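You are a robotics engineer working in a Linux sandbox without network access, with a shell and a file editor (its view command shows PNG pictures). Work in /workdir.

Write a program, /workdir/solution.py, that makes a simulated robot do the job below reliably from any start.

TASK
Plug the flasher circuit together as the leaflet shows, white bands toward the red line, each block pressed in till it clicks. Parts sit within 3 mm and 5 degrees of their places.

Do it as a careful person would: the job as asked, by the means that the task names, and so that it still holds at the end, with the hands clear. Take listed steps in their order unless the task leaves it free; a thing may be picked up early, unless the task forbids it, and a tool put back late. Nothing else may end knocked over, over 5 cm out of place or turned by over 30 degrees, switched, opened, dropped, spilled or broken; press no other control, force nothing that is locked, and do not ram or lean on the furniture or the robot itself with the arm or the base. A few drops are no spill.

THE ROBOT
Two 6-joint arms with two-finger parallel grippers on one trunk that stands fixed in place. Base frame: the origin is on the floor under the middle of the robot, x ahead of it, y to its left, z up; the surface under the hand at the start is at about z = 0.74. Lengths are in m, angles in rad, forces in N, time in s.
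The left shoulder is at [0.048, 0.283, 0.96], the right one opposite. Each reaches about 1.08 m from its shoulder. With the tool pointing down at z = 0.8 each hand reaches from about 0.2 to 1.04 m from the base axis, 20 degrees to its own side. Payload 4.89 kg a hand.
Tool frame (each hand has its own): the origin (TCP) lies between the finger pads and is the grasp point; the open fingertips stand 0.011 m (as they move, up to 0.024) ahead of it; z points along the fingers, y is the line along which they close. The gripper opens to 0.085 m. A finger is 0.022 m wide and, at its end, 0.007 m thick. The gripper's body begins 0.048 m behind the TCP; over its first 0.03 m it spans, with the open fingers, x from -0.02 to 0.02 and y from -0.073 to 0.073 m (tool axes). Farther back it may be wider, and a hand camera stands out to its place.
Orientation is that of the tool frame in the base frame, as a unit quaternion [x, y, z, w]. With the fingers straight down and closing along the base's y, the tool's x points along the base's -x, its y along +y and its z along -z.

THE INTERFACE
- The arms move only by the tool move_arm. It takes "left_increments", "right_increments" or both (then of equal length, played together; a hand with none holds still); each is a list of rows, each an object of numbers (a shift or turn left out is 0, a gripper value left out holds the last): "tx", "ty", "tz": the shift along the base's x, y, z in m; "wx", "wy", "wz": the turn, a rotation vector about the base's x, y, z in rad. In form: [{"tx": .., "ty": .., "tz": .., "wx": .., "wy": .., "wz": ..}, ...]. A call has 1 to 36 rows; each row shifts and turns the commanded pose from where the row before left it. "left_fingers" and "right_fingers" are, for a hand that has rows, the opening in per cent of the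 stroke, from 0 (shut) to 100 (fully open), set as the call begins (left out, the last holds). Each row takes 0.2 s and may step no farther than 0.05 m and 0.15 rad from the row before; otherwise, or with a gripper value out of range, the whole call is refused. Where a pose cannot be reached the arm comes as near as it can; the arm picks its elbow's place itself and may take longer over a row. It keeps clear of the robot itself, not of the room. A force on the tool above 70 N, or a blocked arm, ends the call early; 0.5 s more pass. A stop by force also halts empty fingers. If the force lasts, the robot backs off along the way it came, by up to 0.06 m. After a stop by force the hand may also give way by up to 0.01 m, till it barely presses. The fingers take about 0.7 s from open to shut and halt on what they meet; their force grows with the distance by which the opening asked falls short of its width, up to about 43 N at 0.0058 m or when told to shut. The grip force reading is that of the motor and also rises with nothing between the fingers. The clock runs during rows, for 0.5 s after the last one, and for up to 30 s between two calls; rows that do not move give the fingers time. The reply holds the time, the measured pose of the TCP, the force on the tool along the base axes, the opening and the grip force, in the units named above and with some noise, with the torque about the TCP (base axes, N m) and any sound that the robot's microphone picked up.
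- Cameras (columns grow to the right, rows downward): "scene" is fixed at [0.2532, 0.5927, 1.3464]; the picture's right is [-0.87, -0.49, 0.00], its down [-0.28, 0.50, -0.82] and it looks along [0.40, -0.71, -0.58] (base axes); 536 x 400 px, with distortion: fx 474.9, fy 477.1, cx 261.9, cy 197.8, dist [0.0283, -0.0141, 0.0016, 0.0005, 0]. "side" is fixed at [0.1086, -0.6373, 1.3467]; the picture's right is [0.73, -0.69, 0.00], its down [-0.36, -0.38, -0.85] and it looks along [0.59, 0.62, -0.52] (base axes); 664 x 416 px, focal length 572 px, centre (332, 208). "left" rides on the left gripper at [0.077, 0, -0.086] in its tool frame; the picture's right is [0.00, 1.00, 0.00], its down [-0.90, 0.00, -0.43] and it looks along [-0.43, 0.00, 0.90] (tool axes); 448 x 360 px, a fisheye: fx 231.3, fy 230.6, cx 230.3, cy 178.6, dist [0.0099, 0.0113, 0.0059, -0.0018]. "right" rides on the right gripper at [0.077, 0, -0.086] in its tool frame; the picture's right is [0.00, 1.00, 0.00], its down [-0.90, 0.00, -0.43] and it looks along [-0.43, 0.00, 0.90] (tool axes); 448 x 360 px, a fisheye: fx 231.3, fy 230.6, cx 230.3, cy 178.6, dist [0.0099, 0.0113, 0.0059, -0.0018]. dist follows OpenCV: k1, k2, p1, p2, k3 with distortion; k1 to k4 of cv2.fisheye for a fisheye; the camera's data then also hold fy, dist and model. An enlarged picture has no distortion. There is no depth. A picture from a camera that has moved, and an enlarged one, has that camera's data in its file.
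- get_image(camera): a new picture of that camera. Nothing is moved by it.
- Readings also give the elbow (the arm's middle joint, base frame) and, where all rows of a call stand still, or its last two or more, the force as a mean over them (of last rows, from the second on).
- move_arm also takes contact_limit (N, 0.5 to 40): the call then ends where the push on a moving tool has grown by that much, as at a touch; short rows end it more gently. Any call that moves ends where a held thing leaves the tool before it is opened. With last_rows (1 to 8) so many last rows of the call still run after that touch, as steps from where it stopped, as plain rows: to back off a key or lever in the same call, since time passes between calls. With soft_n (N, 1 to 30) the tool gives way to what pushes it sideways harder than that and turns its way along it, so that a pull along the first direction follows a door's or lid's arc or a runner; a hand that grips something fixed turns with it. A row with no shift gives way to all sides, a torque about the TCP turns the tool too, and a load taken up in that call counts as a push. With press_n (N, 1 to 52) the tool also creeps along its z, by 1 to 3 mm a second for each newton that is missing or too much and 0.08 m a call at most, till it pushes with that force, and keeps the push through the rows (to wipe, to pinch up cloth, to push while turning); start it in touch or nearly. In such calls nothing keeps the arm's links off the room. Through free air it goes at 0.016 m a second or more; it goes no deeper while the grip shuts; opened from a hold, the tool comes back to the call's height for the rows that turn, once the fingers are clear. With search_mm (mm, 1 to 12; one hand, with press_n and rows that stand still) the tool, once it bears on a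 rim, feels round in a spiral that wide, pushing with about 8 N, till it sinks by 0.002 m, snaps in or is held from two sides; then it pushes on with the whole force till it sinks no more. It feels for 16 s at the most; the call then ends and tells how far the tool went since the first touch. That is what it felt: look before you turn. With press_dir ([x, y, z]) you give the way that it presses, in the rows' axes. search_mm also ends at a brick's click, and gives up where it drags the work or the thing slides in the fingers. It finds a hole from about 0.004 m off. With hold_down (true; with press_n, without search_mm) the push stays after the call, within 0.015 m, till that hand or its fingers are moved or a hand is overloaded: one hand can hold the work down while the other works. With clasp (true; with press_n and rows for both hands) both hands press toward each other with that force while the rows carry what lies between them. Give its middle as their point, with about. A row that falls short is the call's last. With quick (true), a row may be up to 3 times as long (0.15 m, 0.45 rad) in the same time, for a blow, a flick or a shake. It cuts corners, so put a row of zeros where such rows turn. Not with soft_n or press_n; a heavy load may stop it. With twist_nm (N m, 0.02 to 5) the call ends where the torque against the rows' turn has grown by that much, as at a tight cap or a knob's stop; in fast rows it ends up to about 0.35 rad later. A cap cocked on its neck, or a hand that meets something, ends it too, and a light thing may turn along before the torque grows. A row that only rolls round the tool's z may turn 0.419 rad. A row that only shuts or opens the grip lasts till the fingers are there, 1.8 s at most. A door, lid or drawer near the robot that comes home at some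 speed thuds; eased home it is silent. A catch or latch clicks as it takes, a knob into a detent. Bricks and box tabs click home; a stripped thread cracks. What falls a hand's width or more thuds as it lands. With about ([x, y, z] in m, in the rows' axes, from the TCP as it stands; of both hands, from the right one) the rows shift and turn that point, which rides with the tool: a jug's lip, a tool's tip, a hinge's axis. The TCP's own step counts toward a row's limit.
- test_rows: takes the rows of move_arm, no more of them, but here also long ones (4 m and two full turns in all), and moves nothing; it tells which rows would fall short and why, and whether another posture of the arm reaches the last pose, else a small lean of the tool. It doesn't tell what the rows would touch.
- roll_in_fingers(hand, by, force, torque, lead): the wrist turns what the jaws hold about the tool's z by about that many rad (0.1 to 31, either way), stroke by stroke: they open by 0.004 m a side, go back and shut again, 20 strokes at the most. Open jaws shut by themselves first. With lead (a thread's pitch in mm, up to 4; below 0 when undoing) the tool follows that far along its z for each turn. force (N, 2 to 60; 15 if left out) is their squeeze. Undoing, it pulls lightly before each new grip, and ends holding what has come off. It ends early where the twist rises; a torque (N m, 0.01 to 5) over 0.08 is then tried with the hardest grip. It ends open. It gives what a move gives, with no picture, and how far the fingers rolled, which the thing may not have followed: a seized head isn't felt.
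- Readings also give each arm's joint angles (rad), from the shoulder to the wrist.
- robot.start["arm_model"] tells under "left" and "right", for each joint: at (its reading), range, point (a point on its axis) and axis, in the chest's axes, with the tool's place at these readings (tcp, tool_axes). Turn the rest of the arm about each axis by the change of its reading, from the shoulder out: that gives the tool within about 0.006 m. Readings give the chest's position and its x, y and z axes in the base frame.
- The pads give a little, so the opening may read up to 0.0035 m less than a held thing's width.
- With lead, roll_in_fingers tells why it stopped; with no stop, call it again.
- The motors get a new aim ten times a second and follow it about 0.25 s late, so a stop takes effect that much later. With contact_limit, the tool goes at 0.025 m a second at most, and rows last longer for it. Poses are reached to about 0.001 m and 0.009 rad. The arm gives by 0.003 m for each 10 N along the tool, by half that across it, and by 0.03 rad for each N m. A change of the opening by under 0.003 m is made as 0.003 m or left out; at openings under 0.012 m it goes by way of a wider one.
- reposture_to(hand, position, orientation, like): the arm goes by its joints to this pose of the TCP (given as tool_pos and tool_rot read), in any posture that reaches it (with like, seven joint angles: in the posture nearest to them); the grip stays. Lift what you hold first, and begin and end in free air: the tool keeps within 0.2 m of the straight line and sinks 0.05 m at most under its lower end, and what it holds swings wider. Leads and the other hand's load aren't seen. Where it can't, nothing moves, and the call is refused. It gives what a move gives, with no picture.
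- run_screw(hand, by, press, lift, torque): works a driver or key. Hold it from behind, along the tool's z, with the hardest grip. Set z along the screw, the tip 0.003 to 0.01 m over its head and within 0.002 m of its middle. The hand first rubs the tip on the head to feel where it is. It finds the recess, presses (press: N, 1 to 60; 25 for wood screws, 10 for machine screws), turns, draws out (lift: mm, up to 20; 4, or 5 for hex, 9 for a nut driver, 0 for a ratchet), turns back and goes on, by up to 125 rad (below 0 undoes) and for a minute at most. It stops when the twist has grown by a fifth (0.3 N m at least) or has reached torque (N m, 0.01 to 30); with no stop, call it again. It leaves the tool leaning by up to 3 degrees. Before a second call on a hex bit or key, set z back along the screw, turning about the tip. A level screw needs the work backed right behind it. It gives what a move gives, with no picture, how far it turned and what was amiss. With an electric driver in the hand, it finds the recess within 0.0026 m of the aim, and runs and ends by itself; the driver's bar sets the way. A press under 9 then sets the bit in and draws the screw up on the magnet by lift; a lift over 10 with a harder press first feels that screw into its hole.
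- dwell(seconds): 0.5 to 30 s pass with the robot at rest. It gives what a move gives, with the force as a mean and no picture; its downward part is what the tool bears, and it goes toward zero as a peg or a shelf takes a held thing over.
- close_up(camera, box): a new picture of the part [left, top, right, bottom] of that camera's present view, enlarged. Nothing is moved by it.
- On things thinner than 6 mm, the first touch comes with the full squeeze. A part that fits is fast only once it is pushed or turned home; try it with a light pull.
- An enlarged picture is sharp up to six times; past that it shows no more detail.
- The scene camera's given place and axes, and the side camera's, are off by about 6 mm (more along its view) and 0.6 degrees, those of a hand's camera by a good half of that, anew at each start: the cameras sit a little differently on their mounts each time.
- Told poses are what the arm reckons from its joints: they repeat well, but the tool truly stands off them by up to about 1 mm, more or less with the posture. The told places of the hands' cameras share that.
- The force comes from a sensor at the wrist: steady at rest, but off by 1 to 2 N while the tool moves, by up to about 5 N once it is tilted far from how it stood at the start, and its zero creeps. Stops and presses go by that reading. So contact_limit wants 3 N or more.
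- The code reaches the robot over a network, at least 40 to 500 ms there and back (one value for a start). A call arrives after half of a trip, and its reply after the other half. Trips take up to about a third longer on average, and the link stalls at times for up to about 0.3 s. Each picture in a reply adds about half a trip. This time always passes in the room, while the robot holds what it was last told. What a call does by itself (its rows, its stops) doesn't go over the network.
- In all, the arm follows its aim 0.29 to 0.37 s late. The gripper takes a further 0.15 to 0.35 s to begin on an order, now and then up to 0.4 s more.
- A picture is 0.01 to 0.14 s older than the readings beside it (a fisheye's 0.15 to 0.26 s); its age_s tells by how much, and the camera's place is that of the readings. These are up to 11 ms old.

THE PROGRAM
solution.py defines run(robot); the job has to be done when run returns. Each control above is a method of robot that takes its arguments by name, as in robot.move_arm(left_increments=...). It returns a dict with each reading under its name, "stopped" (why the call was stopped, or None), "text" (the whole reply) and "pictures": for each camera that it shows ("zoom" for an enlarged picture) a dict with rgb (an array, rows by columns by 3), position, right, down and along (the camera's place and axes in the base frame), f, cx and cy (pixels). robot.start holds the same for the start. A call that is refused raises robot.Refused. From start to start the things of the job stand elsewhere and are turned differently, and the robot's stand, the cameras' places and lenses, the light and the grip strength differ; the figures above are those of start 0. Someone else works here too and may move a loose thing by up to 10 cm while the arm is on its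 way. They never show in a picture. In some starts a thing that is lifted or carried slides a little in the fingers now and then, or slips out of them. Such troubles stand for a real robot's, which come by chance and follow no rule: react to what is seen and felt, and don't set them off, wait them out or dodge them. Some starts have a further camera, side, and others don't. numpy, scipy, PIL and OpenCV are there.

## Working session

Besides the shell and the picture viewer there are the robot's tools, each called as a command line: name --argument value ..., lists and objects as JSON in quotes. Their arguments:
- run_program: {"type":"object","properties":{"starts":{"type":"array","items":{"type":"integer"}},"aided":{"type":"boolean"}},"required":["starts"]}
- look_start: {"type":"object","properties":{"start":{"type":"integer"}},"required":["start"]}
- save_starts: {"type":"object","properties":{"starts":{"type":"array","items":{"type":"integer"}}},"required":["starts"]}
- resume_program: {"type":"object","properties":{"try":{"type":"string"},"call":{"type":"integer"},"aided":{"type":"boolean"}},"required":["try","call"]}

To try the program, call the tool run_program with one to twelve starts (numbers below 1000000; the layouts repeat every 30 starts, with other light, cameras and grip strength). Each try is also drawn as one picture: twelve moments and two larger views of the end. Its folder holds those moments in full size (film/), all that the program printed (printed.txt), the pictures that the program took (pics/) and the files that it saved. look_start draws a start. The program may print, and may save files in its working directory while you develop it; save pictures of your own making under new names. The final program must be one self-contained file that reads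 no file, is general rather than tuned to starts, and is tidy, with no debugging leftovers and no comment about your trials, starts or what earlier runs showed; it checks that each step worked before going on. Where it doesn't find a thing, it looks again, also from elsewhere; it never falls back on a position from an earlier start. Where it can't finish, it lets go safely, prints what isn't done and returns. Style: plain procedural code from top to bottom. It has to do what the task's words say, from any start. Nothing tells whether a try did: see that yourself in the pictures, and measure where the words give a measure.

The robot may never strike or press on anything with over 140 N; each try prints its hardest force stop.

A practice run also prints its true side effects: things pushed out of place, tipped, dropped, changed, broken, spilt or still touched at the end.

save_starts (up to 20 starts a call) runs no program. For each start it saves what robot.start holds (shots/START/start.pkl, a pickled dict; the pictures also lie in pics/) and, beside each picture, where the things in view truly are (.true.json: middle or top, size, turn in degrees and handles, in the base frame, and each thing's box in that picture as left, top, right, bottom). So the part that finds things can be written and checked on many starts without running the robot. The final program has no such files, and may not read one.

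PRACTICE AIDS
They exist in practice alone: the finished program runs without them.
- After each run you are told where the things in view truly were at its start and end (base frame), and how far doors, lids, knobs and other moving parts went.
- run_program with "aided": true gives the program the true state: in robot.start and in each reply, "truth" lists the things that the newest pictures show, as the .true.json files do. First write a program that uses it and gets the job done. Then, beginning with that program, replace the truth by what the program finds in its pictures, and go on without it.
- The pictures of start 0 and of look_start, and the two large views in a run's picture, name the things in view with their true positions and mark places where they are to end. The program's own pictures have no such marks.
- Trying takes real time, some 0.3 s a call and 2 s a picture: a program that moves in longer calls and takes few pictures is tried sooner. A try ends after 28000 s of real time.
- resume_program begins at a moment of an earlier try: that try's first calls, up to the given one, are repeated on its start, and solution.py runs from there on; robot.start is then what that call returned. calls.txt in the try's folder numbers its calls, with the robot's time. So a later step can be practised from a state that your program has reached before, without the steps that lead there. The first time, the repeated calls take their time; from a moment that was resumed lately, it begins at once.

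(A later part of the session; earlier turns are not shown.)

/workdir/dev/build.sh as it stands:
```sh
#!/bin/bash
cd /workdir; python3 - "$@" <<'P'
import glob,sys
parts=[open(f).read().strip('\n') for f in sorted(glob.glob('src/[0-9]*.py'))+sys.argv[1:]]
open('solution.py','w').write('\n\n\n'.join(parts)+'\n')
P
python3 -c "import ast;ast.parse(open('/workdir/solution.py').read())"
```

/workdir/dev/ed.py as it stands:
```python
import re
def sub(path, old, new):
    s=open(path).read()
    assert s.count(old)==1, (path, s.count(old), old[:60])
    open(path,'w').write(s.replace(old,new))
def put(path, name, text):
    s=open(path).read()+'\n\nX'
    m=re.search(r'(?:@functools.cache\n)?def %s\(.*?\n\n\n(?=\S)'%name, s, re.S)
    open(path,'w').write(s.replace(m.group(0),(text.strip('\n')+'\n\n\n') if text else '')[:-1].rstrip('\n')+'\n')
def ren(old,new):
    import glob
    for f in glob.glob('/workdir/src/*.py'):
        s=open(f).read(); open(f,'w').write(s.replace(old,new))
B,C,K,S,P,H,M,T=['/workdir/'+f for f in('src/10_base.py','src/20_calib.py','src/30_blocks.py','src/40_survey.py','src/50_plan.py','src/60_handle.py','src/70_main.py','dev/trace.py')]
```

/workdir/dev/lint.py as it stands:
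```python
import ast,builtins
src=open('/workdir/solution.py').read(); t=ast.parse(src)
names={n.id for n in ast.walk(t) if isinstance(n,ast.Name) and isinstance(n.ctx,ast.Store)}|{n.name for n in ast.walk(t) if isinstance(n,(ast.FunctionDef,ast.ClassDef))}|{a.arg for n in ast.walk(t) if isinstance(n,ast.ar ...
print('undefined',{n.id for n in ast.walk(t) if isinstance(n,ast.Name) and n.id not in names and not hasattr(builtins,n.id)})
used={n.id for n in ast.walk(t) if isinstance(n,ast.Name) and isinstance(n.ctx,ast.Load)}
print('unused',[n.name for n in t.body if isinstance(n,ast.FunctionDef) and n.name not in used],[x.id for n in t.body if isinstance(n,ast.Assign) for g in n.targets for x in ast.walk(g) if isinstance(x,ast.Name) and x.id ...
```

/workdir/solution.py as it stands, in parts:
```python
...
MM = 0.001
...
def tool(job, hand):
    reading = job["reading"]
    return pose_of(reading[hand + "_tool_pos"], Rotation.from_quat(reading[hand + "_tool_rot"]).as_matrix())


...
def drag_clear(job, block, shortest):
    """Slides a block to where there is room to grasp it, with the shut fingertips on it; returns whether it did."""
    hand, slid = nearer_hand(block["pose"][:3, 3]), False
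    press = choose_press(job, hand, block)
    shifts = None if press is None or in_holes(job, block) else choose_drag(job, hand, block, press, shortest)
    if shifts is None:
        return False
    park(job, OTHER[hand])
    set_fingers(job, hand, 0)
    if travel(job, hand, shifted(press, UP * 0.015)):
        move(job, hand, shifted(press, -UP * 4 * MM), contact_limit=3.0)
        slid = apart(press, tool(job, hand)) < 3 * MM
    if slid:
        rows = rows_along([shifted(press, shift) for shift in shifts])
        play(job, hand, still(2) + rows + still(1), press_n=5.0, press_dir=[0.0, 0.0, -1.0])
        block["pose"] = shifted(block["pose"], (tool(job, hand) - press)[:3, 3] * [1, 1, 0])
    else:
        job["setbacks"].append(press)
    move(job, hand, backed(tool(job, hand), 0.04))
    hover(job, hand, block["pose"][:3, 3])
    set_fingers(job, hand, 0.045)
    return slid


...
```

```bash
cd /workdir && awk -F'[][ ]' '$2>=80 && $2<=118' runs/022_start43/trace.txt | grep -v identify | sed -e "s/'press_dir': \[0.0, 0.0, -1.0\]//" | cut -c1-165; echo; awk -F'[][ ]' '$2>=320 && $2<=452' runs/022_start43/trace.txt | grep "examine.* ok\|free.* ok\|press_n" | sed -e "s/'press_dir': \[0.0, 0.0, -1.0\]//" -e 's/ ok \[[^]]*\]//' | cut -c1-130 | head -24; echo;  awk -F'[][ ]' '$2>=95 && $2<=200' runs/022_start38/trace.txt | grep "examine.* ok\|free.* ok\|press_n" | sed -e "s/'press_dir': \[0.0, 0.0, -1.0\]//" -e 's/ ok \[[^]]*\]//' | cut -c1-130 | head -24
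```

```text
[82 199]  fit#21 examine blue right ok [64.11, 41.99, 0.81, 1.0, 0.95] [133.0, 83.0] [693.0, -129.0, 748.0] up [-0.0, -1.0, 0.0] sh 0.75 [1, 1]
[83 199] GRASP None
[83 199] DRAG (5, [12.0, 0.1, 0.0]) [0.0, 0.0, -1.0]
[87 212]   move right {'contact_limit': 3.0} [0.693, -0.1281, 0.7816] [0.0, -0.4, 0.9] 0.0 heard None stopped in row 2 (right hand): the force on the tool changed by
[88 214]   move right {'press_n': 5.0, } [0.7044, -0.1278, 0.7815] [-2.5, -0.2, 4.5] 0.0 heard None None
[97 237]  fit#22 examine blue left ok [63.02, 43.67, 0.73, 1.0, 0.95] [131.0, 54.0] [691.0, 250.0, 748.0] up [0.0, -1.0, 0.0] sh 0.73 [1, 1]
[98 237] GRASP None
[98 237] DRAG (5, [12.0, 0.1, 0.0]) [0.0, 0.0, -1.0]
[102 259]   move left {'contact_limit': 3.0} [0.6911, 0.2489, 0.7818] [0.0, -0.2, 1.9] 0.0 heard None stopped in row 2 (left hand): the force on the tool changed by 
[103 261]   move left {'press_n': 5.0, } [0.703, 0.2489, 0.7818] [-1.8, -0.4, 4.4] 0.0 heard None None
[111 278]  fit#23 examine blue left ok [63.87, 44.46, 0.74, 1.0, 0.96] [133.0, 56.0] [703.0, 249.0, 748.0] up [0.0, -1.0, 0.0] sh 0.74 [1, 1]
[112 278] GRASP ('blue', 'left', 'ends', [0.0, 0.0, 18.5], 44.0)
[116 291]  fit#24 pick_up blue left ok [72.19, 52.24, 0.72, 0.93, 0.95] [136.0, 64.0] d [0.1, 0.2, 0.1] [0.4, 0.0, -0.2]

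[321 748]  fit#54 examine yellow right [66.0, 59.0] [763.0, -36.0, 756.0] up [-1.0, 0.0, -0.0] sh 0.19 [1, 0]
[321 748]  fit#55 free yellow right [166.0, 166.0] [759.0, -37.0, 758.0] up [0.72, -0.69, -0.01] sh 0.81 [1, 1]
[321 748]  fit#56 examine yellow right [68.0, 41.0] [765.0, -35.0, 756.0] up [-1.0, 0.0, -0.0] sh 0.28 [1, 0]
[328 805]   move right {'press_n': 5.0, } [0.7573, -0.0374, 0.7999] [1.3, -2.3, 6.8] 0.0 heard None None
[342 836]  fit#58 examine yellow right [73.0, 63.0] [762.0, -36.0, 749.0] up [-0.0, -1.0, -0.0] sh 0.21 [1, 0]
[342 836]  fit#59 free yellow right [171.0, 171.0] [759.0, -37.0, 757.0] up [0.71, -0.7, -0.01] sh 0.84 [1, 1]
[348 882]   move right {'press_n': 5.0, } [0.7594, -0.0365, 0.7999] [1.3, -1.9, 7.0] 0.0 heard None None
[360 910]  fit#61 examine yellow right [74.0, 61.0] [762.0, -36.0, 749.0] up [-0.0, -1.0, 0.0] sh 0.22 [1, 0]
[360 910]  fit#62 free yellow right [157.0, 157.0] [759.0, -37.0, 757.0] up [0.7, -0.72, 0.0] sh 0.77 [1, 1]
[366 968]   move right {'press_n': 5.0, } [0.7597, -0.0363, 0.7995] [2.1, -1.6, 7.7] 0.0 heard None None
[378 996]  fit#64 examine yellow right [91.0, 56.0] [761.0, -36.0, 749.0] up [-0.0, -1.0, -0.0] sh 0.36 [1, 0]
[378 996]  fit#65 free yellow right [162.0, 115.0] [759.0, -37.0, 755.0] up [0.65, -0.76, -0.01] sh 0.84 [1, 1]
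[384 1054]   move right {'press_n': 5.0, } [0.7581, -0.0366, 0.7998] [2.6, -2.4, 7.9] 0.0 heard None None
[396 1082]  fit#67 examine yellow right [91.0, 56.0] [761.0, -36.0, 749.0] up [0.0, -1.0, 0.0] sh 0.29 [1, 0]
[396 1082]  fit#68 free yellow right [114.0, 113.0] [760.0, -36.0, 753.0] up [0.82, -0.57, -0.03] sh 0.41 [1, 1]
[402 1137]   move right {'press_n': 5.0, } [0.7582, -0.0375, 0.7983] [3.4, -1.3, 7.7] 0.0 heard None None
[414 1165]  fit#70 examine yellow right [100.0, 58.0] [761.0, -36.0, 749.0] up [0.0, -1.0, 0.0] sh 0.34 [1, 0]
[414 1165]  fit#71 free yellow right [126.0, 109.0] [760.0, -37.0, 754.0] up [0.67, -0.74, -0.02] sh 0.63 [1, 1]
[420 1231]   move right {'press_n': 5.0, } [0.7585, -0.0361, 0.7989] [3.1, -1.5, 8.5] 0.0 heard None None
[432 1259]  fit#73 examine yellow right [98.0, 59.0] [762.0, -36.0, 749.0] up [0.0, -1.0, 0.0] sh 0.33 [1, 0]
[432 1259]  fit#74 free yellow right [118.0, 104.0] [760.0, -36.0, 754.0] up [-0.69, 0.72, 0.0] sh 0.53 [1, 1]
[438 1324]   move right {'press_n': 5.0, } [0.7568, -0.0358, 0.7847] [-0.2, -1.1, 1.0] 0.0 heard None None
[450 1352]  fit#76 examine yellow right [133.0, 67.0] [748.0, -37.0, 749.0] up [0.0, -1.0, -0.0] sh 0.83 [1, 1]

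[99 226]  fit#17 examine blue left [80.0, 50.0] [594.0, 250.0, 749.0] up [0.0, -1.0, -0.0] sh 0.44 [1, 1]
[99 226]  fit#18 free blue left [140.0, 140.0] [593.0, 251.0, 751.0] up [-0.0, -0.96, -0.27] sh 0.71 [1, 1]
[99 226]  fit#19 examine blue left [78.0, 43.0] [594.0, 250.0, 749.0] up [0.0, -1.0, 0.0] sh 0.47 [1, 1]
[105 272]   move left {'press_n': 5.0, } [0.4945, 0.2515, 0.764] [2.2, 2.8, 5.4] 0.0 heard None None
[119 338]  fit#24 examine blue left [83.0, 42.0] [591.0, 250.0, 749.0] up [0.0, -1.0, -0.0] sh 0.50 [1, 1]
[119 338]  fit#25 free blue left [144.0, 144.0] [590.0, 251.0, 751.0] up [0.0, -0.96, -0.27] sh 0.81 [1, 1]
[119 338]  fit#26 examine blue left [83.0, 42.0] [591.0, 250.0, 749.0] up [0.0, -1.0, -0.0] sh 0.50 [1, 1]
[125 384]   move left {'press_n': 5.0, } [0.4946, 0.2509, 0.7639] [2.1, 2.7, 4.5] 0.0 heard None None
[140 451]  fit#31 examine blue left [82.0, 54.0] [588.0, 248.0, 749.0] up [0.0, -1.0, -0.0] sh 0.44 [1, 1]
[140 451]  fit#32 free blue left [146.0, 146.0] [587.0, 250.0, 751.0] up [0.0, 0.96, -0.26] sh 0.82 [1, 1]
[140 451]  fit#33 examine blue left [83.0, 45.0] [588.0, 249.0, 749.0] up [0.0, -1.0, -0.0] sh 0.49 [1, 1]
[144 490]  fit#34 examine blue left [86.0, 51.0] [588.0, 249.0, 749.0] up [0.0, -1.0, -0.0] sh 0.44 [1, 1]
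[144 490]  fit#35 free blue left [149.0, 148.0] [587.0, 250.0, 751.0] up [-0.0, -0.96, -0.27] sh 0.83 [1, 1]
[144 490]  fit#36 examine blue left [83.0, 38.0] [588.0, 249.0, 749.0] up [0.0, -1.0, -0.0] sh 0.45 [1, 0]
[150 534]   move left {'press_n': 5.0, } [0.4963, 0.2506, 0.764] [2.8, 2.5, 4.7] 0.0 heard None None
[165 598]  fit#41 examine blue left [85.0, 51.0] [585.0, 248.0, 749.0] up [0.0, -1.0, -0.0] sh 0.43 [1, 1]
[165 598]  fit#42 free blue left [148.0, 148.0] [584.0, 250.0, 752.0] up [0.01, 0.96, -0.26] sh 0.82 [1, 1]
[165 598]  fit#43 examine blue left [81.0, 40.0] [585.0, 249.0, 749.0] up [0.0, -1.0, -0.0] sh 0.47 [1, 1]
[169 637]  fit#44 examine blue left [84.0, 46.0] [585.0, 249.0, 749.0] up [0.0, -1.0, -0.0] sh 0.47 [1, 1]
[169 637]  fit#45 free blue left [138.0, 137.0] [584.0, 250.0, 751.0] up [0.0, 0.97, -0.26] sh 0.65 [1, 1]
[169 637]  fit#46 examine blue left [84.0, 41.0] [585.0, 249.0, 749.0] up [0.0, -1.0, -0.0] sh 0.46 [1, 1]
[175 682]   move left {'press_n': 5.0, } [0.4931, 0.256, 0.7642] [3.1, 1.0, 4.8] 0.0 heard None None
[189 747]  fit#52 free blue left [100.0, 99.0] [579.0, 248.0, 754.0] up [-0.7, -0.71, -0.02] sh 0.32 [1, 0]
[195 788]  fit#55 examine blue left [80.0, 54.0] [582.0, 248.0, 749.0] up [0.0, -1.0, -0.0] sh 0.21 [1, 0]
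```

View /workdir/runs/022_start38/film.png

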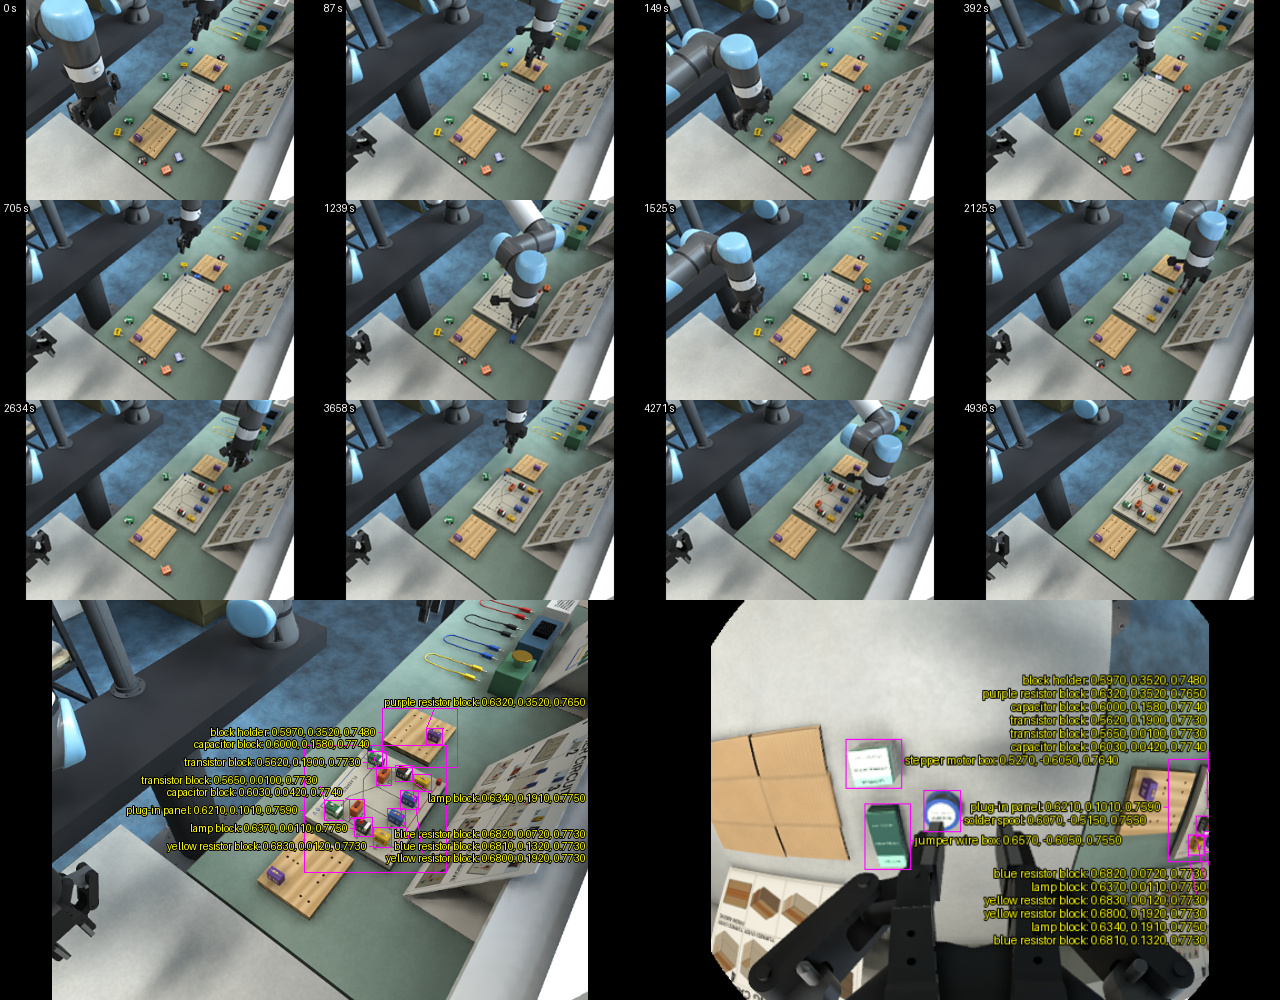

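```bash
cd /workdir && python - <<'E'
import sys; sys.path.insert(0,'dev')
from ed import *
sub(H,'''(tool(job, hand) - press)[:3, 3] * [1, 1, 0])
    else:
        job["setbacks"].append(press)''','''(tool(job, hand) - press)[:3, 3] * [1, 1, 0])
    if not slid or tool(job, hand)[2, 3] < press[2, 3] - 6 * MM:
        job["setbacks"].append(press)''')
E
dev/build.sh && python dev/lint.py; awk 'length>120' solution.py; diff <(cat src_020/*.py) <(cat src/*.py); grep -n "open(\|pickle\|truth\|trace\.txt" solution.py; rm -rf src_022; cp -r src src_022
```

```text
undefined {'refusal'}
unused ['run'] []
8a9
> import heapq
25c26
< CLEARANCE = 2 * MM
---
> CLEARANCE, FURNITURE_MARGIN = 2 * MM, 5 * MM
945c946
<             best, job["furniture"]["leaflet"] = score, (foot @ pose_of(half * [1, 0, 1]), half + 5 * MM)
---
>             best, job["furniture"]["leaflet"] = score, (foot @ pose_of(half * [1, 0, 1]), half + FURNITURE_MARGIN)
956c957
<     job["furniture"]["sill"] = pose_of(corner + half * [1, 0, 1]), half + 5 * MM
---
>     job["furniture"]["sill"] = pose_of(corner + half * [1, 0, 1]), half + FURNITURE_MARGIN
1159c1160
< def room(job, points, boxes):
---
> def room(job, points, boxes, leeway=0.0):
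1161c1162
<     gaps, low = [0.02, furniture_gap(job, points)], points[points[:, 2] < job["table"] + 0.08]
---
>     gaps, low = [0.02, furniture_gap(job, points) + leeway], points[points[:, 2] < job["table"] + 0.08]
1295a1297,1317
> def slides(job, block, press, boxes):
>     """Yields, the easiest first, the ways to slide a block under the pressing fingers: cost, final room and shifts."""
>     body, fingers = box_points(boxes_round([block]), 3 * MM), to_base(press, hand_points(0.0))
>     body, axes = body[body[:, 2] > body[:, 2].min() + 6 * MM], 3 * MM * job["panel"][:3, :2].T
>     start, least = block["pose"][:3, 3], min(room(job, body, boxes, FURNITURE_MARGIN), 0) - MM
>     under = [box for box in supports(job) if outline_distance(box, start) < -8 * MM]
>     queue, seen = [(0.0, [(0, 0)])], {(0, 0)}
>     while queue:
>         cost, cells = heapq.heappop(queue)
>         shifts = cells @ axes
>         end, clear = start + shifts[-1], room(job, body + shifts[-1], boxes, FURNITURE_MARGIN)
>         falls = end[0] < min(start[0], job["front"] + 0.035) or any(outline_distance(b, end) > -8 * MM for b in under)
>         if falls or clear < least or room(job, fingers + shifts[-1], boxes) <= 0:
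>             continue
>         yield cost, clear, shifts
>         for step in itertools.product((0, -1, 1), repeat=2):
>             if (cell := tuple(np.add(cells[-1], step))) not in seen:
>                 seen.add(cell)
>                 heapq.heappush(queue, (cost + np.linalg.norm(step @ axes) * (1 + (clear < 2 * MM)), cells + [cell]))
> 
> 
1297,1307c1319,1327
<     """A short, free shift of a block under the pressing fingers that gives room for a grasp or round it, or None."""
<     pose, boxes, options = block["pose"], obstacles(job, block), []
<     body = box_points(boxes_round([block]), 3 * MM)
<     moving = np.r_[body[body[:, 2] > body[:, 2].min() + 6 * MM], to_base(press, hand_points(0.0))]
<     least, front = min(room(job, moving, boxes) - 0.5 * MM, MM), min(pose[0, 3], job["front"] + 0.035)
<     along_panel = yaw_of(job["panel"]) + np.arange(4) * np.pi / 2
<     for yaw in np.r_[yaw_and_tilt(press)[0] + np.arange(24) * np.pi / 12, along_panel]:
<         for distance in spread(6 * MM, 0.12, 4 * MM):
<             shift = turn(UP * yaw)[:, 0] * distance
<             clear = room(job, moving + shift, boxes)
<             if pose[0, 3] + shift[0] < front or clear <= least:
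---
>     """The shifts by which to slide a block to where there is room for a grasp, else room round it; or None."""
>     floor, options = box_points(boxes_round([block]), 3 * MM)[:, 2].min() + 3 * MM, []
>     boxes = [(pose, half) for pose, half in obstacles(job, block) if pose[2, 3] + np.abs(pose[2, :3]) @ half > floor]
>     for cost, clear, shifts in itertools.islice(slides(job, block, press, boxes), 1500):
>         if np.linalg.norm(shifts[-1]) > shortest:
>             gap = grasp_room(job, hand, block, shifts[-1], boxes)
>             worth = min(gap, 9 * MM) if gap > CLEARANCE else 0.2 * clear - 0.05
>             options.append((0.06 * cost + 0.02 * shifts[-1, 0] - worth, shifts))
>             if gap > 9 * MM:
1309,1314d1328
<             if distance >= shortest:
<                 gap = grasp_room(job, hand, block, shift, boxes)
<                 worth = min(gap, 9 * MM) if gap > 0 else 0.2 * clear - 0.02
<                 options.append((0.06 * distance + 0.02 * shift[0] - worth, shift))
<                 if gap > 9 * MM:
<                     break
1557,1558c1571,1572
<     shift = None if press is None or in_holes(job, block) else choose_drag(job, hand, block, press, shortest)
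<     if shift is None:
---
>     shifts = None if press is None or in_holes(job, block) else choose_drag(job, hand, block, press, shortest)
>     if shifts is None:
1566,1567c1580,1581
<         poses = [shifted(press, s * shift) for s in spread(0, 1, 3 * MM / np.linalg.norm(shift))]
<         play(job, hand, still(2) + rows_along(poses) + still(1), press_n=5.0, press_dir=[0.0, 0.0, -1.0])
---
>         rows = rows_along([shifted(press, shift) for shift in shifts])
>         play(job, hand, still(2) + rows + still(1), press_n=5.0, press_dir=[0.0, 0.0, -1.0])
1569c1583
<     else:
---
>     if not slid or tool(job, hand)[2, 3] < press[2, 3] - 6 * MM:
1580c1594
<     if (load is None or stubborn) and drag_clear(job, block, 0.0 if load is None else 0.04):
---
>     if (load is None or stubborn) and drag_clear(job, block, 5 * MM if load is None else 0.04):
1598a1613,1614
>     else:
>         print(f"A {load['kind']} block left the fingers before it was home; looking for it again.")
```

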